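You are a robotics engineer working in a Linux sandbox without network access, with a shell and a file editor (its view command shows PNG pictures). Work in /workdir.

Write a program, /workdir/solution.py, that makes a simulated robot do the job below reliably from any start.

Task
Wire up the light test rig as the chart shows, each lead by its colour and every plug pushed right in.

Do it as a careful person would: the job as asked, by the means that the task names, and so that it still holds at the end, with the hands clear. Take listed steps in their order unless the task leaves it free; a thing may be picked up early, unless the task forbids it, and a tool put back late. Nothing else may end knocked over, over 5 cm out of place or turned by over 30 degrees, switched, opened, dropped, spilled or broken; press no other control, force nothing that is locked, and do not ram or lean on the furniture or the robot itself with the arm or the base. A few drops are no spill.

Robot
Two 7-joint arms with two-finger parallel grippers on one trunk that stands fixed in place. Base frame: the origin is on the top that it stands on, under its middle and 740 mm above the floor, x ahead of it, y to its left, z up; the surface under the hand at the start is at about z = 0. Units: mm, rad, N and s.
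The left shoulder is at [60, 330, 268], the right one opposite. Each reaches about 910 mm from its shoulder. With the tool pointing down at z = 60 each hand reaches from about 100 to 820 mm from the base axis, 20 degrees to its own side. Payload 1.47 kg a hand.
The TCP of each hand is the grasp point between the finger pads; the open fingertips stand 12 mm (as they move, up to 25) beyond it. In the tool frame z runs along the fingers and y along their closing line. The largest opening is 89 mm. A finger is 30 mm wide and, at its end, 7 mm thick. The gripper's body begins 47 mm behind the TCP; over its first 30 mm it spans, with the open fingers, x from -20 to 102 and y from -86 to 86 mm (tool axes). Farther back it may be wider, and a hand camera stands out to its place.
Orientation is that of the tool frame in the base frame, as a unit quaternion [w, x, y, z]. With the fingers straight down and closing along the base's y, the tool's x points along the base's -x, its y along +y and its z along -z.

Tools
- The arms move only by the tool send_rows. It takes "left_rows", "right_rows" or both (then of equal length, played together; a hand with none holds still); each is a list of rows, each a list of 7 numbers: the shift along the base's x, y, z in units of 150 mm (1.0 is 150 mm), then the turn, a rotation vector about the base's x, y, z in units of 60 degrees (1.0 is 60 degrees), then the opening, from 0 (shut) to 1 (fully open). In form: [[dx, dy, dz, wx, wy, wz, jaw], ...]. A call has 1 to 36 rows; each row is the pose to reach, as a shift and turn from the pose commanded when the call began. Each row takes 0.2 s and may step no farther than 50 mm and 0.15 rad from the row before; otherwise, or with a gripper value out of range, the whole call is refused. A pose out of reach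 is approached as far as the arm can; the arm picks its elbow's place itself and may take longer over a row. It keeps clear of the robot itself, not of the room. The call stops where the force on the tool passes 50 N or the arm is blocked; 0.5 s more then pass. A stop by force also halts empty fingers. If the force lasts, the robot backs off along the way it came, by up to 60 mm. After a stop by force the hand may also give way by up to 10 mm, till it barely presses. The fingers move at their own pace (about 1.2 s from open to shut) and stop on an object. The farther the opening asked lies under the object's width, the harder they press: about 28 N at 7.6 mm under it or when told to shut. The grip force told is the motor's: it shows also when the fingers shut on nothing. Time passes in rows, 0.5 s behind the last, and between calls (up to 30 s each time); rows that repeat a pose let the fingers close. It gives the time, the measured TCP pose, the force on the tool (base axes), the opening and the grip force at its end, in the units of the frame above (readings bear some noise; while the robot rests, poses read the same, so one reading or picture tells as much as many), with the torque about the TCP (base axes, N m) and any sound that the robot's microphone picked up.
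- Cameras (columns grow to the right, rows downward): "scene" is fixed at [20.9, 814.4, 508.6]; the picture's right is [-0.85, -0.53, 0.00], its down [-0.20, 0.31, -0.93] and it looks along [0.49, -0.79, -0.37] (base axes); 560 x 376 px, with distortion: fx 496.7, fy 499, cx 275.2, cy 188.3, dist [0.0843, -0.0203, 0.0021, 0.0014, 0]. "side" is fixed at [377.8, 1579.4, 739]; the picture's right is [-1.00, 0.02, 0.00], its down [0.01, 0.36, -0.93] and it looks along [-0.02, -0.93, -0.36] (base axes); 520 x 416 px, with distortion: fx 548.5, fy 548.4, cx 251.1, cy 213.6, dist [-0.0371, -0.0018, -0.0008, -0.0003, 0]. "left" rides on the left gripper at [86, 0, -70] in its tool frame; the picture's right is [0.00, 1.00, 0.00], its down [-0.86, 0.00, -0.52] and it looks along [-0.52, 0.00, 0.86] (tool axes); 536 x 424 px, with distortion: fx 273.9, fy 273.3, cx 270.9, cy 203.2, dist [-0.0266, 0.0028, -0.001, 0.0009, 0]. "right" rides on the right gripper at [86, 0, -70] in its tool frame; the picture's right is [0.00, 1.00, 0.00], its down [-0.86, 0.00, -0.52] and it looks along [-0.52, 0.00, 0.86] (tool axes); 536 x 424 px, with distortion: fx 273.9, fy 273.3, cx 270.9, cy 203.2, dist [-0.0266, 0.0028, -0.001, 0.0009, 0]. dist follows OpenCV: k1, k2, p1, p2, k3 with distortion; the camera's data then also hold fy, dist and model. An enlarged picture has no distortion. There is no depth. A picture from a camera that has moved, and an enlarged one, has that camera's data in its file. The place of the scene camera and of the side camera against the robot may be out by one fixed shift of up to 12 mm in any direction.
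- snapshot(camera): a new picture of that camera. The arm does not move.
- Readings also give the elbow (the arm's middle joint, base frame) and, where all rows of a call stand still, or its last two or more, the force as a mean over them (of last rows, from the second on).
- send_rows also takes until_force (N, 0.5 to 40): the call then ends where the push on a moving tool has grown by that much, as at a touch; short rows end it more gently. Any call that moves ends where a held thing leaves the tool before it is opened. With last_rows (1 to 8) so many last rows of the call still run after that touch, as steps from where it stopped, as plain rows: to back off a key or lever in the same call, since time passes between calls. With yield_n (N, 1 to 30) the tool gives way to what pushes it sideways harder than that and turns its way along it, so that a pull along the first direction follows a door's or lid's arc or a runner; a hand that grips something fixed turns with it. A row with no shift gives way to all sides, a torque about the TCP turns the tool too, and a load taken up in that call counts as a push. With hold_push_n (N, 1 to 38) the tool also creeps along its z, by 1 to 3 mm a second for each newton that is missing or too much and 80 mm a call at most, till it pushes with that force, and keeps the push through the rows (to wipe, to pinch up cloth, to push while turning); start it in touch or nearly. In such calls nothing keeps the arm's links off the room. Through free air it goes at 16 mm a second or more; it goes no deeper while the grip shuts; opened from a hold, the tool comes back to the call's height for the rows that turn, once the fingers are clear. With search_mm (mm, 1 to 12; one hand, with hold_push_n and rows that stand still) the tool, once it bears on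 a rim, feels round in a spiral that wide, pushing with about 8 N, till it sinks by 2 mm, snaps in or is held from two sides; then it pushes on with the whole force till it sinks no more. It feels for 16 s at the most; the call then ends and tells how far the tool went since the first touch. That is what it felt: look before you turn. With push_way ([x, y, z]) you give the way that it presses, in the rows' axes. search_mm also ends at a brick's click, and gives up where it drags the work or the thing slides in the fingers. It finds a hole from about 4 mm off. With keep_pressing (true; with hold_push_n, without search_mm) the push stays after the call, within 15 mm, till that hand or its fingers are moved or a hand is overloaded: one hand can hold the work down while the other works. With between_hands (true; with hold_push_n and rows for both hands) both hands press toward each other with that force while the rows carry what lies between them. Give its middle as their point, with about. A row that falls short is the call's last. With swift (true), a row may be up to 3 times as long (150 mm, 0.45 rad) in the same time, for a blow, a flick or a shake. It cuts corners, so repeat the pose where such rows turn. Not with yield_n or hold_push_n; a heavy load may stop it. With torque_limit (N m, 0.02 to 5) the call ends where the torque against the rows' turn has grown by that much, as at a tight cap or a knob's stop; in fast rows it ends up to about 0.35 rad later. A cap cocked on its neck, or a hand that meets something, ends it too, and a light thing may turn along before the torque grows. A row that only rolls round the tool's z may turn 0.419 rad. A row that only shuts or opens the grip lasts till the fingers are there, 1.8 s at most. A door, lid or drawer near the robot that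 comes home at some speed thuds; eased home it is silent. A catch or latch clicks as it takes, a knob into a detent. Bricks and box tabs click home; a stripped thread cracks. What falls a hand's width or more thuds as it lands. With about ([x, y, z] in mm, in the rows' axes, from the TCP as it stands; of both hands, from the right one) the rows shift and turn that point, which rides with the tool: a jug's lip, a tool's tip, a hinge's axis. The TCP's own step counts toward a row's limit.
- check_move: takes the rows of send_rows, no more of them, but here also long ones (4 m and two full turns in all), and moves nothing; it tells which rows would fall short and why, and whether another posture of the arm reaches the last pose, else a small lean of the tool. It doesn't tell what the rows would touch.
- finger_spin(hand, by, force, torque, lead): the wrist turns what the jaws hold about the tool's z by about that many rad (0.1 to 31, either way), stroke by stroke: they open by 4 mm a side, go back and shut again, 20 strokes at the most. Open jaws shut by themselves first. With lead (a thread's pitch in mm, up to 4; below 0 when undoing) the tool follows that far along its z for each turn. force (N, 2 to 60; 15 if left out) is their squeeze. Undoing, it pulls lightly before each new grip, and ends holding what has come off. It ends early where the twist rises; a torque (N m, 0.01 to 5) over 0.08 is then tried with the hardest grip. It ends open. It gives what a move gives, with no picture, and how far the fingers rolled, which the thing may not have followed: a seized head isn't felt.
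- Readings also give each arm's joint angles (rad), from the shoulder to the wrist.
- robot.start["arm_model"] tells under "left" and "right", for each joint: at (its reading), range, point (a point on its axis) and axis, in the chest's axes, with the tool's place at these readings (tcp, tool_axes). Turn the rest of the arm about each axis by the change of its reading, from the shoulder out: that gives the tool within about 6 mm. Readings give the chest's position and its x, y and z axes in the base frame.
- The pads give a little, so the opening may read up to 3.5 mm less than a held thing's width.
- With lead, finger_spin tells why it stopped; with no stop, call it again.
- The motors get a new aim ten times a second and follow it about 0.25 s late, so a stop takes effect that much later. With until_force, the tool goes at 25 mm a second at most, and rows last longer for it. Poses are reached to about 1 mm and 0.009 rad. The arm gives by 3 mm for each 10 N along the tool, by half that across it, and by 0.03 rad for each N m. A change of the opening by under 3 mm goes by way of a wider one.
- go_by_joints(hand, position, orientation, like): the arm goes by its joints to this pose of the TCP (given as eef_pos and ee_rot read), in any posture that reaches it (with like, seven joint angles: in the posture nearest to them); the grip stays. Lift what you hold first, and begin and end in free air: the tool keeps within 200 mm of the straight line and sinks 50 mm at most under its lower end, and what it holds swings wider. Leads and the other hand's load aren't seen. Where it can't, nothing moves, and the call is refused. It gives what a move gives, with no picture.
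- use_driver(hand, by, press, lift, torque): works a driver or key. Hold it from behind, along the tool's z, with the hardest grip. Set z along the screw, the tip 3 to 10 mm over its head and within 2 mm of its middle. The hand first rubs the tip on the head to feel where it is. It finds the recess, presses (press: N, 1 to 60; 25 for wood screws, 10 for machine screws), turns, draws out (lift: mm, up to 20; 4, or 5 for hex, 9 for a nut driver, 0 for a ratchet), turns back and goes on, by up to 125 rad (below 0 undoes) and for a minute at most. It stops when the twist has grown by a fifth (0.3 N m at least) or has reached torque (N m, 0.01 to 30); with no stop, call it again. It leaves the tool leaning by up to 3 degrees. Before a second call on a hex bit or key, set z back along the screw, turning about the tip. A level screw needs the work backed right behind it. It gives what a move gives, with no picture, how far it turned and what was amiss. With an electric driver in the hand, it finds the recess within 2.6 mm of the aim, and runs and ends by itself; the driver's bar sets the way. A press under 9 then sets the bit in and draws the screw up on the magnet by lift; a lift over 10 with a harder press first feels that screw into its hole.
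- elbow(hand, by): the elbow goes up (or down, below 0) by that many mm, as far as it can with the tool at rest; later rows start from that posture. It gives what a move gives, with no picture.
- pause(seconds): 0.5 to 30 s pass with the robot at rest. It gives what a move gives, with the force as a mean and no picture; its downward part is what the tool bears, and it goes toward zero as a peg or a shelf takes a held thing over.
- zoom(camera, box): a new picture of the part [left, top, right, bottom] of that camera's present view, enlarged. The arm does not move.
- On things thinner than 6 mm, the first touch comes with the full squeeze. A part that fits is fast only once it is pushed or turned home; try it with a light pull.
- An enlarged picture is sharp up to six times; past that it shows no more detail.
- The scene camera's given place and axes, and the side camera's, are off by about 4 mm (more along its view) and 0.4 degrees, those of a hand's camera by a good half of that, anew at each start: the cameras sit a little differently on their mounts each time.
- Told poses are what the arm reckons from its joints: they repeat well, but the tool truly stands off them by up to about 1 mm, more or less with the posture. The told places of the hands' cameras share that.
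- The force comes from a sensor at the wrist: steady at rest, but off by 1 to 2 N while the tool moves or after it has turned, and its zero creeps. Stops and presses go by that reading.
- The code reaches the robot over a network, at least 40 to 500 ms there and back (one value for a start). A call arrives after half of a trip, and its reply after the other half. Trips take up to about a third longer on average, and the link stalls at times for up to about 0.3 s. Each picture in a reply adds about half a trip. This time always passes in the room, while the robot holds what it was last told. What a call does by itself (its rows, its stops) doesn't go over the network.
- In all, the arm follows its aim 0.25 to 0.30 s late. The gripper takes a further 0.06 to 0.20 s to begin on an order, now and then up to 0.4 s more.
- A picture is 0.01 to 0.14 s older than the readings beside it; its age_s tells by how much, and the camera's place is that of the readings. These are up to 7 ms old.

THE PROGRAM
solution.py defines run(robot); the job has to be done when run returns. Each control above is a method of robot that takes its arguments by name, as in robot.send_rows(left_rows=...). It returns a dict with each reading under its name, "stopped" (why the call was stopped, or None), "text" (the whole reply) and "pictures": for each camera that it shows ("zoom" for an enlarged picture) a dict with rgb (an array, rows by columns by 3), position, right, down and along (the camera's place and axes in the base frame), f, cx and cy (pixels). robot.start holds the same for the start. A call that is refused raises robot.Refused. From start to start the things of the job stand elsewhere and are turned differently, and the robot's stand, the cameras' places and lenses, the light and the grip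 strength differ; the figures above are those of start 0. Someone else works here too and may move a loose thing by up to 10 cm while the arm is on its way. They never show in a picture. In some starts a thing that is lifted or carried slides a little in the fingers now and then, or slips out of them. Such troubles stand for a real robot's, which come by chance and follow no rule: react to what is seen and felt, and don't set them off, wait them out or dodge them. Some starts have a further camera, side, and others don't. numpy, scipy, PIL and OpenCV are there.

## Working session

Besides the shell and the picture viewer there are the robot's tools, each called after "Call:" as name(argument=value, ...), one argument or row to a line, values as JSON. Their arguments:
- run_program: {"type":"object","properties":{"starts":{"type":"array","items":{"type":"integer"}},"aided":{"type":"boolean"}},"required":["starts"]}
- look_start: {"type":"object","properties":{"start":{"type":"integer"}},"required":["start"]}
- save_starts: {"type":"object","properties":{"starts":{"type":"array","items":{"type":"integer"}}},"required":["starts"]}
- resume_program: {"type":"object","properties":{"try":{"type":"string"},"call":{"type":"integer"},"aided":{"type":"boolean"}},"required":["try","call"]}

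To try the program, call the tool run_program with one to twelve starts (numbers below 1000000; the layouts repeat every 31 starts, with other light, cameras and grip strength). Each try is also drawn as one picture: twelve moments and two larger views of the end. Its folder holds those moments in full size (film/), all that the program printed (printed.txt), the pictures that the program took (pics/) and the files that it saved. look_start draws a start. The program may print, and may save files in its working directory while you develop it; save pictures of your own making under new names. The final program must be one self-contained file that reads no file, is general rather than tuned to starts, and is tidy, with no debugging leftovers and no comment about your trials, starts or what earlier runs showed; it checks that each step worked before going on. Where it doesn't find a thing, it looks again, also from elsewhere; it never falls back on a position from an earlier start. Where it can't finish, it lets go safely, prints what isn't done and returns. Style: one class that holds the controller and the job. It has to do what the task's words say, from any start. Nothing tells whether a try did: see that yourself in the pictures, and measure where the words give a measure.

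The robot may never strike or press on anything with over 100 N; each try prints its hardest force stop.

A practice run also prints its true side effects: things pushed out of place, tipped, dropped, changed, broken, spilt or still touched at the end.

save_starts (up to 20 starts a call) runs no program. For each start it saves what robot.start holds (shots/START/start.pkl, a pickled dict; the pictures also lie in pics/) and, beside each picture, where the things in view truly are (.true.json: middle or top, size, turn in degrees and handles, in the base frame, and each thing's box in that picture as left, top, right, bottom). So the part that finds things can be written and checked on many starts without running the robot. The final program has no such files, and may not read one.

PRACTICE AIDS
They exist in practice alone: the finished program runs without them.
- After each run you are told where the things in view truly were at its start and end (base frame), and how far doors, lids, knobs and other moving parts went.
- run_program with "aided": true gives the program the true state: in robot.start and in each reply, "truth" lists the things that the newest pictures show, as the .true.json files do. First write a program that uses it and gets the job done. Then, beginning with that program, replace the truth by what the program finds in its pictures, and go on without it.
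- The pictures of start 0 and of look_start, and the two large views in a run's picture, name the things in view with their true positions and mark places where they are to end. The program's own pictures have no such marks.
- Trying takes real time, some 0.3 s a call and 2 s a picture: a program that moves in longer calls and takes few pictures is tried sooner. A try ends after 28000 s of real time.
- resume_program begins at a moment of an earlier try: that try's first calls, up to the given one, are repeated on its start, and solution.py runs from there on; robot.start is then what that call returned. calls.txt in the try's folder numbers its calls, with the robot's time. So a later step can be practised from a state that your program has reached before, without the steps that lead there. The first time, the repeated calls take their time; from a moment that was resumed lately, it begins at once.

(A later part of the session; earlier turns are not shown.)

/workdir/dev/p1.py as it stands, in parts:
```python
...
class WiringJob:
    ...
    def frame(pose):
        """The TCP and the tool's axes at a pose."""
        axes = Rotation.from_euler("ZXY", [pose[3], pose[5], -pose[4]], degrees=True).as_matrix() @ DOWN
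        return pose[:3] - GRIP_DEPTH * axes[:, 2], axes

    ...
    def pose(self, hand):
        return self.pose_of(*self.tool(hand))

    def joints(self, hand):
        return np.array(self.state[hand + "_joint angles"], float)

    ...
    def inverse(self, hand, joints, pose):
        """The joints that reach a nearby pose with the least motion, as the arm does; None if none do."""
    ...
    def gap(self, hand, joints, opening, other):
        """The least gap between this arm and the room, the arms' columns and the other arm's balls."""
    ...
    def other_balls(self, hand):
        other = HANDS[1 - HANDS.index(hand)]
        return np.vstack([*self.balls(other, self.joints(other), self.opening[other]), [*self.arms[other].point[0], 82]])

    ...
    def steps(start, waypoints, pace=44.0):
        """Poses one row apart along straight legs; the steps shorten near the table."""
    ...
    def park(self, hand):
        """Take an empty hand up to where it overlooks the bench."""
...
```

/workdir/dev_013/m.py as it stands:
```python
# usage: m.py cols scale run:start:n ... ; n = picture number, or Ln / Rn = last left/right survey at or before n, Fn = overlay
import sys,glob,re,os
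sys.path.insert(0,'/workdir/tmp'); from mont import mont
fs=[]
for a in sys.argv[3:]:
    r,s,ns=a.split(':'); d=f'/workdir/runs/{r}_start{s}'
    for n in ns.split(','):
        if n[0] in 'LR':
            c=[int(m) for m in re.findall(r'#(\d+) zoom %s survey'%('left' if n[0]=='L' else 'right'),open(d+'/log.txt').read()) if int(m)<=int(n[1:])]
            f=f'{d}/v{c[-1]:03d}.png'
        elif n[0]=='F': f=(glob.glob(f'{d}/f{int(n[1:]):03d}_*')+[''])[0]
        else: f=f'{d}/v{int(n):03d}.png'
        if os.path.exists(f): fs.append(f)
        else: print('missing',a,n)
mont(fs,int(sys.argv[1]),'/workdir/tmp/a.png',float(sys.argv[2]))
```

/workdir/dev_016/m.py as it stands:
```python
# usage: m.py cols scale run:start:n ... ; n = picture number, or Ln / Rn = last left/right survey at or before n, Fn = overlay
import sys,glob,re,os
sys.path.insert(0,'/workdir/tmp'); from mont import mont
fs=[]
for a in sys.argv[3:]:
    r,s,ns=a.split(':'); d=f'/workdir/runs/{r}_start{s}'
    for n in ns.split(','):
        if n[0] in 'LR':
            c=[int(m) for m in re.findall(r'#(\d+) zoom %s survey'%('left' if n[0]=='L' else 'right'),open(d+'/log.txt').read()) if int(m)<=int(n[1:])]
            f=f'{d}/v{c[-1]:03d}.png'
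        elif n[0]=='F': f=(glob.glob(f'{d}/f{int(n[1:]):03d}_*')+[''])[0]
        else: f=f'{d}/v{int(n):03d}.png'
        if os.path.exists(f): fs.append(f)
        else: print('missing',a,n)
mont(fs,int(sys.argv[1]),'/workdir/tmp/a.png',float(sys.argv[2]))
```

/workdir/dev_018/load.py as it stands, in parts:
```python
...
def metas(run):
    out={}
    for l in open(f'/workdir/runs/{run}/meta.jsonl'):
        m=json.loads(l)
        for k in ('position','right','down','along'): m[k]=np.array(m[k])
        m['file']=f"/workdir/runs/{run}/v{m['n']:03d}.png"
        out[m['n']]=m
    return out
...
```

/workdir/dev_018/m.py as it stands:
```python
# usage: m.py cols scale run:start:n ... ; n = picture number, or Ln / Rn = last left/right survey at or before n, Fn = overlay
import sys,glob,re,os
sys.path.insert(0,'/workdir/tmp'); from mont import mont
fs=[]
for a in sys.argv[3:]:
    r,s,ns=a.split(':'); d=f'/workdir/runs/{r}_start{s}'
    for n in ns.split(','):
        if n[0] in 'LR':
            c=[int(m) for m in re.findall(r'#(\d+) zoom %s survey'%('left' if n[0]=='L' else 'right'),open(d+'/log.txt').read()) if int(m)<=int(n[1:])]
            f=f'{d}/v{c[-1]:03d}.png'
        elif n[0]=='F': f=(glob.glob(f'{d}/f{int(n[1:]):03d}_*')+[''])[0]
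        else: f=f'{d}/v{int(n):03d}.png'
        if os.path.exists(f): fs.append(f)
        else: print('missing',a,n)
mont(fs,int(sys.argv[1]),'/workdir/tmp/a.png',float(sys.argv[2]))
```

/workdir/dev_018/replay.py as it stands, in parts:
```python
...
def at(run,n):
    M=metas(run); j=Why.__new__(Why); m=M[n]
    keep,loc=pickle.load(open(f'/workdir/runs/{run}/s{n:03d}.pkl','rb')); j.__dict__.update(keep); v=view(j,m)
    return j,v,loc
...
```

Call:
run_program(
  starts=[32,33,34,36,37,39,40,41,42,43,44,45],
  aided=true,
)

```text
start 32: the program ran to its end; ended at 638 s after 294 calls; force stops 0; side effects: none; picture: runs/020_start32/film.png
truly, at the start (base frame, mm): red lead middle [191.0, -208.0, 3.0]; red plug middle [210.0, -102.0, 7.0], turned -22.0 degrees; red plug middle [248.0, -117.0, 7.0], turned -21.0 degrees; yellow lead middle [413.0, 216.0, 3.0]; yellow plug middle [359.0, 126.0, 7.0], turned -25.0 degrees; yellow plug middle [395.0, 109.0, 7.0], turned -24.0 degrees; blue lead middle [301.0, -199.0, 3.0]; blue plug middle [345.0, -99.0, 7.0], turned 147.0 degrees; blue plug middle [378.0, -122.0, 7.0], turned -35.0 degrees; black lead middle [275.0, 208.0, 2.0]; black plug middle [306.0, 42.0, 7.0], turned 17.0 degrees; black plug middle [344.0, 54.0, 7.0], turned 17.0 degrees
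truly, at the end (base frame, mm): red lead middle [344.0, 236.0, 22.0]; red plug middle [441.0, 310.0, 42.0], turned 113.0 degrees; red plug middle [441.0, 160.0, 43.0], turned 99.0 degrees; yellow lead middle [363.0, 10.0, 25.0]; yellow plug middle [441.0, 100.0, 42.0], turned 85.0 degrees; yellow plug middle [441.0, -60.0, 42.0], turned 89.0 degrees; blue lead middle [340.0, -234.0, 22.0]; blue plug middle [443.0, -180.0, 42.0], turned -94.0 degrees; blue plug middle [443.0, -290.0, 42.0], turned 103.0 degrees; black lead middle [315.0, -156.0, 20.0]; black plug middle [443.0, -350.0, 42.0], turned 90.0 degrees; black plug middle [443.0, 40.0, 42.0], turned 73.0 degrees

start 33: the program ran to its end; ended at 467 s after 244 calls; force stops 0; side effects: none; picture: runs/020_start33/film.png
truly, at the start (base frame, mm): red lead middle [168.0, -135.0, 3.0]; red plug middle [134.0, -34.0, 7.0], turned -172.0 degrees; red plug middle [174.0, -28.0, 7.0], turned 8.0 degrees; yellow lead middle [353.0, 198.0, 3.0]; yellow plug middle [327.0, 94.0, 7.0], turned -4.0 degrees; yellow plug middle [367.0, 92.0, 7.0], turned -174.0 degrees; blue lead middle [351.0, -186.0, 3.0]; blue plug middle [369.0, -78.0, 7.0], turned 162.0 degrees; blue plug middle [406.0, -92.0, 7.0], turned -20.0 degrees; black lead middle [237.0, 49.0, 2.0]; black plug middle [212.0, -117.0, 7.0], turned -2.0 degrees; black plug middle [252.0, -119.0, 7.0], turned -2.0 degrees
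truly, at the end (base frame, mm): red lead middle [343.0, 186.0, 24.0]; red plug middle [441.0, 260.0, 42.0], turned -90.0 degrees; red plug middle [440.0, 110.0, 43.0], turned 102.0 degrees; yellow lead middle [345.0, -30.0, 23.0]; yellow plug middle [441.0, -110.0, 42.0], turned 78.0 degrees; yellow plug middle [441.0, 50.0, 42.0], turned 88.0 degrees; blue lead middle [342.0, -280.0, 23.0]; blue plug middle [443.0, -340.0, 42.0], turned -89.0 degrees; blue plug middle [443.0, -230.0, 42.0], turned -90.0 degrees; black lead middle [316.0, -207.0, 17.0]; black plug middle [443.0, -400.0, 42.0], turned 95.0 degrees; black plug middle [443.0, -10.0, 42.0], turned 86.0 degrees

start 34: the program ran to its end; ended at 586 s after 288 calls; force stops 0; side effects: none; picture: runs/020_start34/film.png
truly, at the start (base frame, mm): red lead middle [262.0, -234.0, 3.0]; red plug middle [208.0, -141.0, 7.0], turned 18.0 degrees; red plug middle [246.0, -128.0, 7.0], turned 19.0 degrees; yellow lead middle [383.0, 87.0, 3.0]; yellow plug middle [376.0, -20.0, 7.0], turned 7.0 degrees; yellow plug middle [415.0, -15.0, 7.0], turned -163.0 degrees; blue lead middle [385.0, -259.0, 3.0]; blue plug middle [312.0, -178.0, 7.0], turned -147.0 degrees; blue plug middle [347.0, -157.0, 7.0], turned 31.0 degrees; black lead middle [224.0, 249.0, 2.0]; black plug middle [261.0, 96.0, 7.0], turned 15.0 degrees; black plug middle [300.0, 106.0, 7.0], turned 15.0 degrees
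truly, at the end (base frame, mm): red lead middle [343.0, 187.0, 23.0]; red plug middle [441.0, 260.0, 42.0], turned -88.0 degrees; red plug middle [441.0, 111.0, 42.0], turned 89.0 degrees; yellow lead middle [346.0, -31.0, 21.0]; yellow plug middle [441.0, -110.0, 42.0], turned 87.0 degrees; yellow plug middle [441.0, 50.0, 42.0], turned 88.0 degrees; blue lead middle [366.0, -295.0, 34.0]; blue plug middle [443.0, -230.0, 42.0], turned -89.0 degrees; blue plug middle [443.0, -340.0, 42.0], turned 91.0 degrees; black lead middle [352.0, -220.0, 15.0]; black plug middle [443.0, -10.0, 42.0], turned -87.0 degrees; black plug middle [443.0, -400.0, 42.0], turned 90.0 degrees
Setback: something is in the fingers' way beside the yellow plug.
Setback: something is in the fingers' way beside the yellow plug.
Setback: something is in the fingers' way beside the black plug.
Setback: something is in the fingers' way beside the black plug.

start 36: the program ran to its end; ended at 550 s after 255 calls; force stops 0; side effects: none; picture: runs/020_start36/film.png
truly, at the start (base frame, mm): red lead middle [193.0, -145.0, 3.0]; red plug middle [137.0, -53.0, 7.0], turned 20.0 degrees; red plug middle [175.0, -39.0, 7.0], turned 21.0 degrees; yellow lead middle [282.0, 194.0, 3.0]; yellow plug middle [263.0, 89.0, 7.0], turned 0.0 degrees; yellow plug middle [303.0, 89.0, 7.0], turned -170.0 degrees; blue lead middle [307.0, -106.0, 3.0]; blue plug middle [255.0, -14.0, 7.0], turned -153.0 degrees; blue plug middle [291.0, 4.0, 7.0], turned 27.0 degrees; black lead middle [211.0, 283.0, 2.0]; black plug middle [124.0, 139.0, 7.0], turned -25.0 degrees; black plug middle [160.0, 123.0, 7.0], turned -25.0 degrees; cartridge fuse middle [273.0, 504.0, 19.0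], turned -90.0 degrees; cartridge fuse middle [228.0, 504.0, 19.0], turned -90.0 degrees
truly, at the end (base frame, mm): red lead middle [243.0, 286.0, 24.0]; red plug middle [340.0, 360.0, 43.0], turned -101.0 degrees; red plug middle [340.0, 210.0, 43.0], turned 100.0 degrees; yellow lead middle [258.0, 66.0, 27.0]; yellow plug middle [341.0, 150.0, 42.0], turned -31.0 degrees; yellow plug middle [341.0, -10.0, 42.0], turned 89.0 degrees; blue lead middle [250.0, -189.0, 21.0]; blue plug middle [343.0, -240.0, 42.0], turned -91.0 degrees; blue plug middle [343.0, -130.0, 42.0], turned -136.0 degrees; black lead middle [216.0, -105.0, 17.0]; black plug middle [343.0, -300.0, 42.0], turned 89.0 degrees; black plug middle [343.0, 90.0, 42.0], turned 89.0 degrees

start 37: the program ran to its end; ended at 491 s after 274 calls; force stops 0; side effects: none; picture: runs/020_start37/film.png
truly, at the start (base frame, mm): red lead middle [268.0, -383.0, 3.0]; red plug middle [248.0, -277.0, 7.0], turned -1.0 degrees; red plug middle [288.0, -278.0, 7.0], turned 0.0 degrees; yellow lead middle [339.0, 40.0, 3.0]; yellow plug middle [349.0, -67.0, 7.0], turned 16.0 degrees; yellow plug middle [387.0, -56.0, 7.0], turned -154.0 degrees; blue lead middle [387.0, -317.0, 3.0]; blue plug middle [355.0, -213.0, 7.0], turned -172.0 degrees; blue plug middle [395.0, -208.0, 7.0], turned 6.0 degrees; black lead middle [257.0, 59.0, 2.0]; black plug middle [227.0, -106.0, 7.0], turned -4.0 degrees; black plug middle [266.0, -109.0, 7.0], turned -4.0 degrees; cartridge fuse middle [374.0, 354.0, 19.0], turned -90.0 degrees; cartridge fuse middle [329.0, 354.0, 19.0], turned -90.0 degrees; red link plug middle [275.0, 358.0, 26.0], turned -90.0 degrees
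truly, at the end (base frame, mm): red lead middle [343.0, 136.0, 23.0]; red plug middle [441.0, 210.0, 42.0], turned -139.0 degrees; red plug middle [441.0, 60.0, 42.0], turned 94.0 degrees; yellow lead middle [347.0, -80.0, 21.0]; yellow plug middle [441.0, -160.0, 42.0], turned 70.0 degrees; yellow plug middle [441.0, 0.0, 42.0], turned 84.0 degrees; blue lead middle [349.0, -336.0, 21.0]; blue plug middle [443.0, -390.0, 42.0], turned -85.0 degrees; blue plug middle [443.0, -280.0, 42.0], turned 90.0 degrees; black lead middle [369.0, -234.0, 26.0]; black plug middle [443.0, -60.0, 42.0], turned -90.0 degrees; black plug middle [443.0, -450.0, 42.0], turned 89.0 degrees

start 39: the program ran to its end; ended at 532 s after 304 calls; force stops 0; side effects: none; picture: runs/020_start39/film.png
truly, at the start (base frame, mm): red lead middle [118.0, -173.0, 3.0]; red plug middle [85.0, -71.0, 7.0], turned 6.0 degrees; red plug middle [125.0, -66.0, 7.0], turned 7.0 degrees; yellow lead middle [349.0, 230.0, 3.0]; yellow plug middle [305.0, 133.0, 7.0], turned -14.0 degrees; yellow plug middle [344.0, 123.0, 7.0], turned 176.0 degrees; blue lead middle [289.0, -258.0, 3.0]; blue plug middle [268.0, -151.0, 7.0], turned -178.0 degrees; blue plug middle [308.0, -151.0, 7.0], turned 0.0 degrees; black lead middle [220.0, 159.0, 2.0]; black plug middle [187.0, 11.0, 7.0], turned -33.0 degrees; black plug middle [221.0, -10.0, 7.0], turned -33.0 degrees; cartridge fuse middle [323.0, 404.0, 19.0], turned -90.0 degrees
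truly, at the end (base frame, mm): red lead middle [293.0, 187.0, 23.0]; red plug middle [391.0, 260.0, 42.0], turned 85.0 degrees; red plug middle [391.0, 110.0, 42.0], turned 92.0 degrees; yellow lead middle [296.0, -29.0, 20.0]; yellow plug middle [391.0, -110.0, 42.0], turned 96.0 degrees; yellow plug middle [391.0, 50.0, 42.0], turned 94.0 degrees; blue lead middle [290.0, -286.0, 23.0]; blue plug middle [393.0, -230.0, 42.0], turned -89.0 degrees; blue plug middle [393.0, -340.0, 42.0], turned -86.0 degrees; black lead middle [267.0, -216.0, 15.0]; black plug middle [393.0, -400.0, 42.0], turned -98.0 degrees; black plug middle [393.0, -10.0, 42.0], turned -97.0 degrees
Setback: something is in the fingers' way beside the yellow plug.
Setback: something is in the fingers' way beside the yellow plug.
Setback: something is in the fingers' way beside the black plug.
Setback: something is in the fingers' way beside the black plug.

start 40: the program ran to its end; ended at 475 s after 268 calls; force stops 0; side effects: none; picture: runs/020_start40/film.png
truly, at the start (base frame, mm): red lead middle [222.0, -44.0, 3.0]; red plug middle [154.0, 39.0, 7.0], turned -151.0 degrees; red plug middle [189.0, 58.0, 7.0], turned 29.0 degrees; yellow lead middle [416.0, 122.0, 3.0]; yellow plug middle [380.0, 22.0, 7.0], turned -9.0 degrees; yellow plug middle [419.0, 16.0, 7.0], turned -179.0 degrees; blue lead middle [316.0, -143.0, 3.0]; blue plug middle [271.0, -44.0, 7.0], turned -165.0 degrees; blue plug middle [309.0, -34.0, 7.0], turned 13.0 degrees; black lead middle [338.0, 216.0, 2.0]; black plug middle [283.0, 57.0, 7.0], turned -12.0 degrees; black plug middle [322.0, 49.0, 7.0], turned -13.0 degrees; cartridge fuse middle [373.0, 504.0, 19.0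], turned -90.0 degrees; cartridge fuse middle [328.0, 504.0, 19.0], turned -90.0 degrees; red link plug middle [275.0, 508.0, 26.0], turned -90.0 degrees
truly, at the end (base frame, mm): red lead middle [343.0, 286.0, 23.0]; red plug middle [441.0, 360.0, 42.0], turned -74.0 degrees; red plug middle [440.0, 210.0, 43.0], turned 98.0 degrees; yellow lead middle [363.0, 61.0, 21.0]; yellow plug middle [441.0, 150.0, 42.0], turned -89.0 degrees; yellow plug middle [441.0, -10.0, 42.0], turned 74.0 degrees; blue lead middle [340.0, -185.0, 22.0]; blue plug middle [443.0, -130.0, 42.0], turned -89.0 degrees; blue plug middle [443.0, -240.0, 42.0], turned -87.0 degrees; black lead middle [315.0, -106.0, 18.0]; black plug middle [443.0, -300.0, 42.0], turned 103.0 degrees; black plug middle [443.0, 90.0, 42.0], turned 94.0 degrees

start 41: the program ran to its end; ended at 454 s after 260 calls; force stops 0; side effects: none; picture: runs/020_start41/film.png
truly, at the start (base frame, mm): red lead middle [247.0, -267.0, 3.0]; red plug middle [259.0, -160.0, 7.0], turned -18.0 degrees; red plug middle [297.0, -172.0, 7.0], turned -17.0 degrees; yellow lead middle [344.0, 78.0, 3.0]; yellow plug middle [374.0, -25.0, 7.0], turned 27.0 degrees; yellow plug middle [410.0, -7.0, 7.0], turned 24.0 degrees; blue lead middle [307.0, -155.0, 3.0]; blue plug middle [275.0, -56.0, 7.0], turned 148.0 degrees; blue plug middle [309.0, -77.0, 7.0], turned -31.0 degrees; black lead middle [286.0, 194.0, 2.0]; black plug middle [231.0, 35.0, 7.0], turned -12.0 degrees; black plug middle [270.0, 27.0, 7.0], turned -13.0 degrees; cartridge fuse middle [374.0, 454.0, 19.0], turned -90.0 degrees; cartridge fuse middle [329.0, 454.0, 19.0], turned -90.0 degrees; red link plug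 middle [275.0, 458.0, 26.0], turned -90.0 degrees
truly, at the end (base frame, mm): red lead middle [343.0, 237.0, 24.0]; red plug middle [441.0, 310.0, 42.0], turned 96.0 degrees; red plug middle [441.0, 160.0, 42.0], turned 93.0 degrees; yellow lead middle [358.0, 7.0, 21.0]; yellow plug middle [441.0, 100.0, 42.0], turned 88.0 degrees; yellow plug middle [441.0, -60.0, 42.0], turned 83.0 degrees; blue lead middle [351.0, -263.0, 22.0]; blue plug middle [443.0, -180.0, 42.0], turned 92.0 degrees; blue plug middle [443.0, -290.0, 42.0], turned -22.0 degrees; black lead middle [315.0, -154.0, 17.0]; black plug middle [443.0, -350.0, 42.0], turned 93.0 degrees; black plug middle [443.0, 40.0, 42.0], turned -85.0 degrees

start 42: the program ran to its end; ended at 611 s after 299 calls; force stops 0; side effects: none; picture: runs/020_start42/film.png
truly, at the start (base frame, mm): red lead middle [225.0, -292.0, 3.0]; red plug middle [214.0, -185.0, 7.0], turned -6.0 degrees; red plug middle [254.0, -189.0, 7.0], turned -5.0 degrees; yellow lead middle [333.0, 135.0, 4.0]; yellow plug middle [350.0, 27.0, 7.0], turned -161.0 degrees; yellow plug middle [386.0, 47.0, 7.0], turned -159.0 degrees; blue lead middle [387.0, -284.0, 3.0]; blue plug middle [374.0, -176.0, 7.0], turned 178.0 degrees; blue plug middle [414.0, -179.0, 7.0], turned -4.0 degrees; black lead middle [289.0, 148.0, 3.0]; black plug middle [190.0, 11.0, 7.0], turned -30.0 degrees; black plug middle [227.0, -9.0, 7.0], turned -29.0 degrees; cartridge fuse middle [373.0, 404.0, 19.0], turned -90.0 degrees; cartridge fuse middle [328.0, 404.0, 19.0], turned -90.0 degrees; red link plug middle [275.0, 408.0, 26.0], turned -90.0 degrees; red link plug middle [225.0, 408.0, 26.0], turned -90.0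 degrees
truly, at the end (base frame, mm): red lead middle [343.0, 187.0, 23.0]; red plug middle [441.0, 260.0, 42.0], turned 122.0 degrees; red plug middle [441.0, 110.0, 42.0], turned 92.0 degrees; yellow lead middle [345.0, -35.0, 24.0]; yellow plug middle [441.0, -110.0, 43.0], turned -70.0 degrees; yellow plug middle [441.0, 50.0, 42.0], turned 90.0 degrees; blue lead middle [348.0, -286.0, 23.0]; blue plug middle [443.0, -340.0, 42.0], turned 85.0 degrees; blue plug middle [443.0, -230.0, 42.0], turned 90.0 degrees; black lead middle [376.0, -217.0, 33.0]; black plug middle [443.0, -10.0, 42.0], turned -94.0 degrees; black plug middle [443.0, -400.0, 42.0], turned -90.0 degrees
Setback: something is in the fingers' way beside the yellow plug.
Setback: something is in the fingers' way beside the yellow plug.
Setback: the fingers did not close on the yellow plug alone.
Setback: the arm fell short.

start 43: the program ran to its end; ended at 709 s after 348 calls; force stops 0; side effects: none; picture: runs/020_start43/film.png
truly, at the start (base frame, mm): red lead middle [327.0, -111.0, 3.0]; red plug middle [302.0, -7.0, 7.0], turned 2.0 degrees; red plug middle [342.0, -5.0, 7.0], turned 3.0 degrees; yellow lead middle [341.0, 198.0, 3.0]; yellow plug middle [388.0, 102.0, 7.0], turned 37.0 degrees; yellow plug middle [420.0, 126.0, 7.0], turned -133.0 degrees; blue lead middle [421.0, -227.0, 3.0]; blue plug middle [400.0, -123.0, 7.0], turned -172.0 degrees; blue plug middle [440.0, -118.0, 7.0], turned 8.0 degrees; black lead middle [247.0, 273.0, 2.0]; black plug middle [182.0, 117.0, 7.0], turned -16.0 degrees; black plug middle [220.0, 106.0, 7.0], turned -16.0 degrees
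truly, at the end (base frame, mm): red lead middle [343.0, 235.0, 22.0]; red plug middle [441.0, 310.0, 42.0], turned -81.0 degrees; red plug middle [441.0, 160.0, 42.0], turned 87.0 degrees; yellow lead middle [359.0, 22.0, 23.0]; yellow plug middle [441.0, 100.0, 42.0], turned 95.0 degrees; yellow plug middle [441.0, -60.0, 42.0], turned -80.0 degrees; blue lead middle [344.0, -236.0, 29.0]; blue plug middle [443.0, -290.0, 42.0], turned -88.0 degrees; blue plug middle [443.0, -180.0, 42.0], turned 91.0 degrees; black lead middle [315.0, -157.0, 15.0]; black plug middle [443.0, -350.0, 42.0], turned 95.0 degrees; black plug middle [443.0, 40.0, 42.0], turned 96.0 degrees

start 44: the program ran to its end; ended at 497 s after 273 calls; force stops 0; side effects: none; picture: runs/020_start44/film.png
truly, at the start (base frame, mm): red lead middle [273.0, -309.0, 3.0]; red plug middle [195.0, -235.0, 7.0], turned 35.0 degrees; red plug middle [228.0, -212.0, 7.0], turned 36.0 degrees; yellow lead middle [307.0, 49.0, 3.0]; yellow plug middle [295.0, -57.0, 7.0], turned 5.0 degrees; yellow plug middle [335.0, -54.0, 7.0], turned -165.0 degrees; blue lead middle [374.0, -281.0, 5.0]; blue plug middle [328.0, -192.0, 7.0], turned -149.0 degrees; blue plug middle [362.0, -171.0, 7.0], turned -148.0 degrees; black lead middle [241.0, 31.0, 2.0]; black plug middle [227.0, -137.0, 7.0], turned 2.0 degrees; black plug middle [267.0, -136.0, 7.0], turned 2.0 degrees
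truly, at the end (base frame, mm): red lead middle [293.0, 187.0, 24.0]; red plug middle [391.0, 260.0, 42.0], turned -113.0 degrees; red plug middle [391.0, 110.0, 42.0], turned 90.0 degrees; yellow lead middle [358.0, -29.0, 39.0]; yellow plug middle [391.0, -110.0, 42.0], turned -82.0 degrees; yellow plug middle [391.0, 50.0, 42.0], turned 90.0 degrees; blue lead middle [303.0, -294.0, 22.0]; blue plug middle [393.0, -340.0, 42.0], turned 92.0 degrees; blue plug middle [393.0, -230.0, 42.0], turned -91.0 degrees; black lead middle [266.0, -205.0, 17.0]; black plug middle [393.0, -400.0, 42.0], turned -85.0 degrees; black plug middle [393.0, -10.0, 42.0], turned 84.0 degrees

start 45: the program ran to its end; ended at 522 s after 284 calls; force stops 0; side effects: none; picture: runs/020_start45/film.png
truly, at the start (base frame, mm): red lead middle [126.0, -55.0, 3.0]; red plug middle [168.0, 44.0, 7.0], turned -35.0 degrees; red plug middle [201.0, 21.0, 7.0], turned -34.0 degrees; yellow lead middle [367.0, 236.0, 3.0]; yellow plug middle [360.0, 131.0, 7.0], turned 6.0 degrees; yellow plug middle [400.0, 133.0, 7.0], turned -179.0 degrees; blue lead middle [422.0, -135.0, 3.0]; blue plug middle [397.0, -37.0, 7.0], turned -159.0 degrees; blue plug middle [434.0, -23.0, 7.0], turned 21.0 degrees; black lead middle [340.0, 331.0, 3.0]; black plug middle [247.0, 188.0, 7.0], turned -27.0 degrees; black plug middle [283.0, 176.0, 7.0], turned 162.0 degrees; cartridge fuse middle [374.0, 554.0, 19.0], turned -90.0 degrees; cartridge fuse middle [329.0, 554.0, 19.0], turned -90.0 degrees; red link plug middle [275.0, 558.0, 26.0], turned -90.0 degrees; red link plug middle [225.0, 558.0, 26.0], turned -90.0 degrees
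truly, at the end (base frame, mm): red lead middle [349.0, 345.0, 21.0]; red plug middle [441.0, 410.0, 42.0], turned -88.0 degrees; red plug middle [441.0, 260.0, 42.0], turned 92.0 degrees; yellow lead middle [353.0, 119.0, 27.0]; yellow plug middle [441.0, 200.0, 42.0], turned 91.0 degrees; yellow plug middle [441.0, 40.0, 42.0], turned 91.0 degrees; blue lead middle [350.0, -141.0, 20.0]; blue plug middle [443.0, -190.0, 42.0], turned 89.0 degrees; blue plug middle [443.0, -80.0, 42.0], turned -90.0 degrees; black lead middle [316.0, -55.0, 17.0]; black plug middle [443.0, -250.0, 42.0], turned 91.0 degrees; black plug middle [443.0, 140.0, 42.0], turned 92.0 degrees
Setback: stopped in row 5 (right hand): the arm was blocked (hand on something outside); the commanded pose is now the measured one.
```

```bash
cd /workdir && rm -rf dev_020 && cp -r dev dev_020; python3 dev/sum.py 020 42 43 45 | cut -c1-200; grep -B7 -A4 "SETBACK stopped" runs/020_start45/log.txt | cut -c1-230; grep -B5 -A4 "SETBACK the arm fell" runs/020_start42/log.txt | cut -c1-260
```

```text
== 020_start42
#27 plan left red [216 -182 6] [215 -189 7 85 6 0] 1 20 z7.5 H72/-1.5 S71 PT10.5(-0.07 0.6)
#45 plan right red [303 -5 6] [303 2 7 -90 6 0] 3 20 z7.5 H65/-0.7 S83 PT9.4(-0.4 0.8)
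#62 plan right yellow [351 26 6] [349 33 7 -70 6 0] 6 17 z7.5 #68 hoist [387.5 46.0 6.9] [274.8 -89.5 0.00] -70.85 H76/-0.7 S76 PT10.1(-0.3 0.8)
#84 plan left yellow [293 -33 6] [289 -39 10 60 2 0] 4 16 z10.7 #89 SETBACK something is in the fingers' way beside the yellow plug
#96 plan left yellow [293 -32 6] [289 -38 10 60 2 0] 4 16 z10.7 #101 SETBACK something is in the fingers' way beside the yellow plug
#108 clear left yellow [293 -32 6] [295 -26 10 60 2 0] (-6 0) 0 z10.7 #114 SETBACK the fingers did not close on the yellow plug alone #116 SETBACK the arm fell short
#122 clear left yellow [296 -32 6] [304 -18 7 60 6 0] (-16 0) 0 z7.5
#139 plan left yellow [293 16 6] [287 11 7 40 6 0] 4 14 z10.7 H71/0.4 S84 PT10.2(0.12 1.5)
#159 plan right blue [375 -176 6] [374 -183 10 85 2 0] 9 25 z10.7 #165 hoist [416.0 -179.0 6.9] [214.5 -179.4 0.00] 86.35 H62/1.9 S70 PT15.9(-0.6 1.8)
#179 plan left blue [212 -210 6] [217 -215 7 135 6 0] 8 26 z7.5 H67/-1.0 S71 PT16.2(0.12 -0.8)
#198 plan right black [314 -153 6] [320 -157 7 150 6 0] 10 29 z7.5 H62/-1.0 S66 PT17.1(-0.3 0.11)
#216 plan left black [204 -153 6] [210 -157 7 145 6 0] 5 28 z7.5 H61/-0.9 S65 PT14.9(0.9 0.2) 1T-0. 3T-0. 4T-0. 5T-0. 6T0.3 8T0.5 9T-0. 10T-0. 
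 t=611.4 (947
== 020_start43
#29 plan left red [303 -8 6] [303 -15 7 90 6 0] 1 20 z7.5 H68/-0.9 S76 PT12.9(-0.3 0.00)
#46 plan right red [348 104 6] [346 111 7 -70 6 0] 3 17 z7.5 H67/-0.08 S88 PT11.6(-0.08 0.4)
#64 plan right yellow [384 101 6] [380 107 7 -55 6 0] 4 15 z7.5 #70 hoist [417.5 125.5 6.9] [272.6 29.7 0.00] -53.70 H69/-0.11 S88 PT11.8(0.16 0.4)
#85 plan left yellow [452 99 42] [431 99 41 0 6 0] 4 0 <pop#91> #91 hoist [428.0 64.0 6.9] [272.7 -15.3 0.00] 0.11 H71/3.1 S86 PT10.0(0.5 0.5)
#106 plan right yellow [300 1 6] [304 7 7 -120 6 0] 6 24 z7.5 H74/-0.2 S80 PT11.9(-0.13 0.8)
#129 plan left blue [401 -128 6] [401 -135 11 100 0 -15] 9 59 z11.0 #137 hoist [441.5 -123.5 6.9] [272.9 -120.3 0.00] 98.65
#150 plan left blue [302 -132 6] [295 -131 7 -10 6 0] 9 14 z7.5 H73/7.3 H73/0.12 S65 PT14.8(0.2 1.1)
#172 plan left blue [312 -66 6] [310 -73 7 75 6 0] 8 18 z7.5 H67/-8.1
#191 plan left blue [269 -117 6] [265 -123 7 60 6 0] 8 16 z7.5 H67/-11.3
#208 plan left blue [300 -146 6] [295 -151 7 45 6 0] 8 14 z7.5 H63/-18.4
#224 plan left blue [285 -104 6] [281 -109 7 50 6 0] 8 15 z7.5 H70/-4.8 S74 PT17.0(-0.19 0.6)
#244 plan right black [179 116 6] [180 123 7 -105 6 0] 10 22 z7.5 H70/-0.3 S62 PT16.1(0.6 1.0)
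#261 plan left black [252 112 6] [250 105 7 70 6 0] 5 17 z7.5 H63/0.05 S66 PT15.8(-1.0 0.3) 1T-0. 3T0.1 4T0.0 5T-0. 6T-0. 8T-0. 9T0.1 10T-0. 
 t=708.5 (1008
== 020_start45
#27 plan left red [170 41 6] [165 35 7 55 6 0] 1 23 z7.5 H72/-1.6 S68 PT9.2(-0.15 0.5)
#44 clear right red [228 148 6] [227 142 7 -105 6 0] (-6 0) 0 z7.5
#58 plan right red [275 110 6] [270 115 7 -45 6 0] 3 15 z7.5 H67/-0.16 S83 PT8.3(-0.5 1.2)
#75 plan right yellow [363 128 6] [362 135 7 -85 6 0] 4 19 z7.5 #81 hoist [404.0 130.0 6.9] [276.3 75.1 0.00] -84.15 H69/-0.5 S82 PT8.1(-0.14 1.5)
#94 plan right yellow [314 17 6] [314 24 7 -95 6 0] 6 20 z7.5 H77/-0.15 S74 PT8.0(-0.19 1.5)
#114 plan left blue [398 -38 6] [399 -44 9 110 1 -10] 9 45 z9.7 #122 hoist [435.5 -24.5 6.9] [276.3 -29.9 0.00] 110.00 H73/-1.0 S68 PT14.5(1.0 0.9)
#137 plan left blue [215 -57 6] [221 -59 7 160 6 0] 8 30 z7.5 H70/-2.5 S65 PF16.0(0.12 -0.5) H71/0.3 S66 PF15.4(0.7 -1.0) H70/-0.2
#167 plan left blue [209 -119 6] [202 -121 7 20 6 0] 8 15 z7.5 H70/-0.7 S69 PT13.2(1.0 0.6)
#184 plan right black [252 188 6] [255 194 7 -115 6 0] 10 30 z7.5 H66/-0.5 S64 PT12.1(0.18 1.1) !!#200:blocked #200 SETBACK stopped in row 5 (right hand): the arm was blocked (hand on something outsid
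#204 plan right black [314 163 6] [309 158 7 45 6 0] 5 14 z7.5 H61/-0.7 S62 PT14.1(0.05 -0.12) 1T1.7 3T0.0 4T0.3 5T0.0 6T-0. 8T-0. 9T0.1 10T-0. 
 t=522.3 (831
#195 t=369.9 (637) right settle<insert n=2 [418.2 -251.6 41.2 -0.2 6.2 0.01] F[-1.1 1.8 -0.5] w13.6 q 
#196 t=370.8 (640) right settle<insert n=1 [417.2 -250.0 40.7 -0.11 6.2 0.01] F[-1.1 1.7 -0.6] w13.6 q 
#197 t=371.6 (643) right settle<insert n=1 [417.6 -251.0 40.6 -0.2 6.2 0.01] F[-1.1 1.7 -0.7] w13.6 q 
#198 t=375.0 (655) right insert n=8 [432.8 -250.7 41.8 0.01 3.7 0.3] F[-2.3 2.0 -0.3] w13.6 q[0.5 -0.00 -0.3 2.6 -0.00 0.5 -2.9] ['heard: snap', 'stopped in row 8 (right hand): it sank and bears again, or is held from two sides; t
   * pushed True 12.19 [15.2 0.18 1.1 0.04 -2.3 0.5]
#199 t=376.3 (657) right set_opening n=1 [432.8 -250.7 41.8 0.01 3.7 0.3] F[-1.3 1.7 -0.5] w25.2 q 
#200 t=378.4 (660) right park<let_go n=5 [439.1 -254.5 102.8 0.3 -7.2 -0.7] F[-4.3 2.9 1.8] w25.2 q ['stops so far: 1', 'stopped in row 5 (right hand): the arm was blocked (hand on something outside); the commanded pose is now the
   * SETBACK stopped in row 5 (right hand): the arm was blocked (hand on something outside); the commanded pose is now the measured one
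#201 t=382.3 (664) right park<let_go n=12 [400.2 -264.9 547.1 -20.0 0.5 -0.03] F[-1.1 1.3 -0.4] w25.2 q[0.5 -0.10 -0.20 1.1 -0.00 2.1 -2.6] 
#202 t=383.8 (666) right swing<park<let_go n=0 [289.2 -270.9 570.7 -8.5 -17.8 -0.16] F[-1.6 1.3 -0.7] w25.2 q[0.20 -0.10 -0.00 0.9 0.10 2.6 -2.8] 
#203 zoom left survey_bench 
#204 zoom right survey_bench 
#113 t=218.6 (334) left lower_onto<pinch_plug n=5 [295.2 -31.3 11.6 57.9 2.0 0.07] F[0.10 0.10 2.7] w24.8 q 
#114 t=220.4 (341) left set_opening<shut<pinch_plug n=1 [297.7 -33.7 18.1 58.0 1.6 -0.7] F[2.4 1.2 13.4] w3.2 q 
   * SETBACK the fingers did not close on the yellow plug alone
#115 t=223.3 (349) left set_opening<let_go n=1 [298.7 -34.3 20.5 58.0 1.3 -0.9] F[0.00 -0.10 -0.10] w25.2 q 
#116 t=227.0 (354) left park<let_go n=14 [241.0 40.6 541.6 57.8 0.3 0.3] F[-0.10 0.10 0.3] w25.2 q[0.9 -0.10 0.10 1.2 0.00 2.1 -1.1] 
   * SETBACK the arm fell short
#117 t=229.8 (357) left swing<park<let_go n=0 [288.2 271.6 571.2 8.3 -18.0 -0.20] F[-1.9 -0.3 0.3] w25.2 q[0.20 -0.10 -0.00 0.9 0.20 2.6 -2.8] 
#118 t=231.0 (359) right swing<park<let_go n=0 [288.2 -271.6 571.3 -8.4 -18.0 0.07] F[0.4 -1.9 -0.20] w24.8 q[0.4 -0.10 -0.20 0.9 0.10 2.6 -2.7] 
#119 zoom left survey_bench 
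#120 t=233.2 (362) right swing<survey_bench n=0 [288.2 -271.6 571.3 -8.4 -18.0 0.07] F[0.6 -1.8 0.00] w24.8 q[0.4 -0.10 -0.20 0.9 0.10 2.6 -2.7] 
```

```bash
cd /workdir && sed -n '/^#143 /,/^#160 /p' runs/020_start45/log.txt | grep -E "hold \[|insert n=8|pushed|shut" | cut -c1-200; grep "face" runs/020_start45/log.txt | grep '\*'; python3 - <<'EOF'
exec(open('dev/replay.py').read())
M=metas('020_start45'); k=max(k for k in M if k<199); j,v,loc=at('020_start45',k); h='right'
q=j.joints(h); goal=np.array([432.8,-250.7,41.8,0.01,3.7,0.3])
for p in j.steps(j.pose(h),[goal]): q=j.inverse(h,q,p)
tcp,ax=j.frame(goal); j.state=dict(j.state); j.state.update({h+'_joint angles':q,h+'_eef_pos':tcp,h+'_ee_rot':np.roll(Rotation.from_matrix(ax).as_quat(),1)}); j.opening[h]=25
def follow(h,path,**k):
    q=j.joints(h)
    for p in j.steps(path.start,path.waypoints)[:8]:
        q=j.inverse(h,q,p); print(p.round(0),q,round(j.gap(h,q,25,j.other_balls(h)),1))
j.follow=follow; j.swing=lambda *a:None; j.park(h); print(j.arms[h].limits)
EOF
python3 dev/m.py 4 0.7 020:43:F175,F180,F211,F216 020:42:87,111 020:45:204,F145
```

```text
#143 t=268.5 (449) left set_opening<shut<pinch_plug n=1 [220.9 -59.2 7.5 152.0 5.9 -0.06] F[-0.20 0.00 0.5] w13.9 q 
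#145 zoom left see_hold<check_hold [('blue plug', [408.0, -35.0, 74.0], -91.0, 90)]
   * hold [-6.8 0.00 1.3] [-3.8 0.05 -0.8 -2.5] 0.70
#149 t=285.1 (480) left insert n=8 [440.3 -79.5 44.1 -0.10 1.9 0.8] F[-1.7 0.3 -0.10] w13.6 q[0.7 0.5 0.10 1.9 -0.10 0.8 -2.2] ['stopped in row 8 (left hand): it sank and bears again, or is held from 
   * pushed False 16.05 [19.0 0.12 -0.5 -0.07 -4.1 0.8]
#152 zoom left see_hold<check_hold [('blue plug', [410.0, -33.0, 76.0], -93.0, 90)]
   * hold [-3.6 0.06 4.2] [-0.4 0.6 -0.17 0.3] 0.71
#156 t=295.4 (504) left insert n=8 [440.1 -79.5 43.9 0.04 2.9 1.5] F[-1.9 0.4 0.20] w13.6 q[0.7 0.5 0.10 1.9 -0.20 0.8 -2.2] ['stopped in row 8 (left hand): it sank and bears again, or is held from tw
   * pushed False 15.48 [18.5 0.7 -1.0 0.07 -3.1 1.3]
#159 zoom left see_hold<check_hold [('blue plug', [411.0, -128.0, 76.0], -93.0, 90)]
   * hold [-3.2 0.7 4.3] [-0.6 0.00 -0.3 -0.2] 0.70
   * face [457.0 0.00 0.00] 0.00 -480.00
   * face [456.3 0.00 0.00] -0.03 -480.00
[ 431. -251.   64.    0.    4.    0.] [ 0.56 -0.08 -0.35  2.62 -0.07  0.53 -2.87] 9.8
[ 430. -251.   92.    0.    4.    0.] [ 0.56 -0.17 -0.35  2.6  -0.11  0.64 -2.84] 11.6
[ 457. -251.  115.    0.    4.    0.] [ 0.56 -0.13 -0.36  2.48 -0.08  0.72 -2.88] 17.2
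[ 485. -251.  138.    0.    4.    0.] [ 0.56 -0.08 -0.37  2.36 -0.05  0.8  -2.91] 27.0
[ 513. -251.  162.    0.    4.    0.] [ 0.56 -0.03 -0.38  2.23 -0.02  0.87 -2.95] 34.9
[[-3.05 -2.02 -3.05 -0.05 -3.05 -1.66 -3.05]
 [ 3.05  2.06  3.05  3.16  3.05  3.11  3.05]]
```

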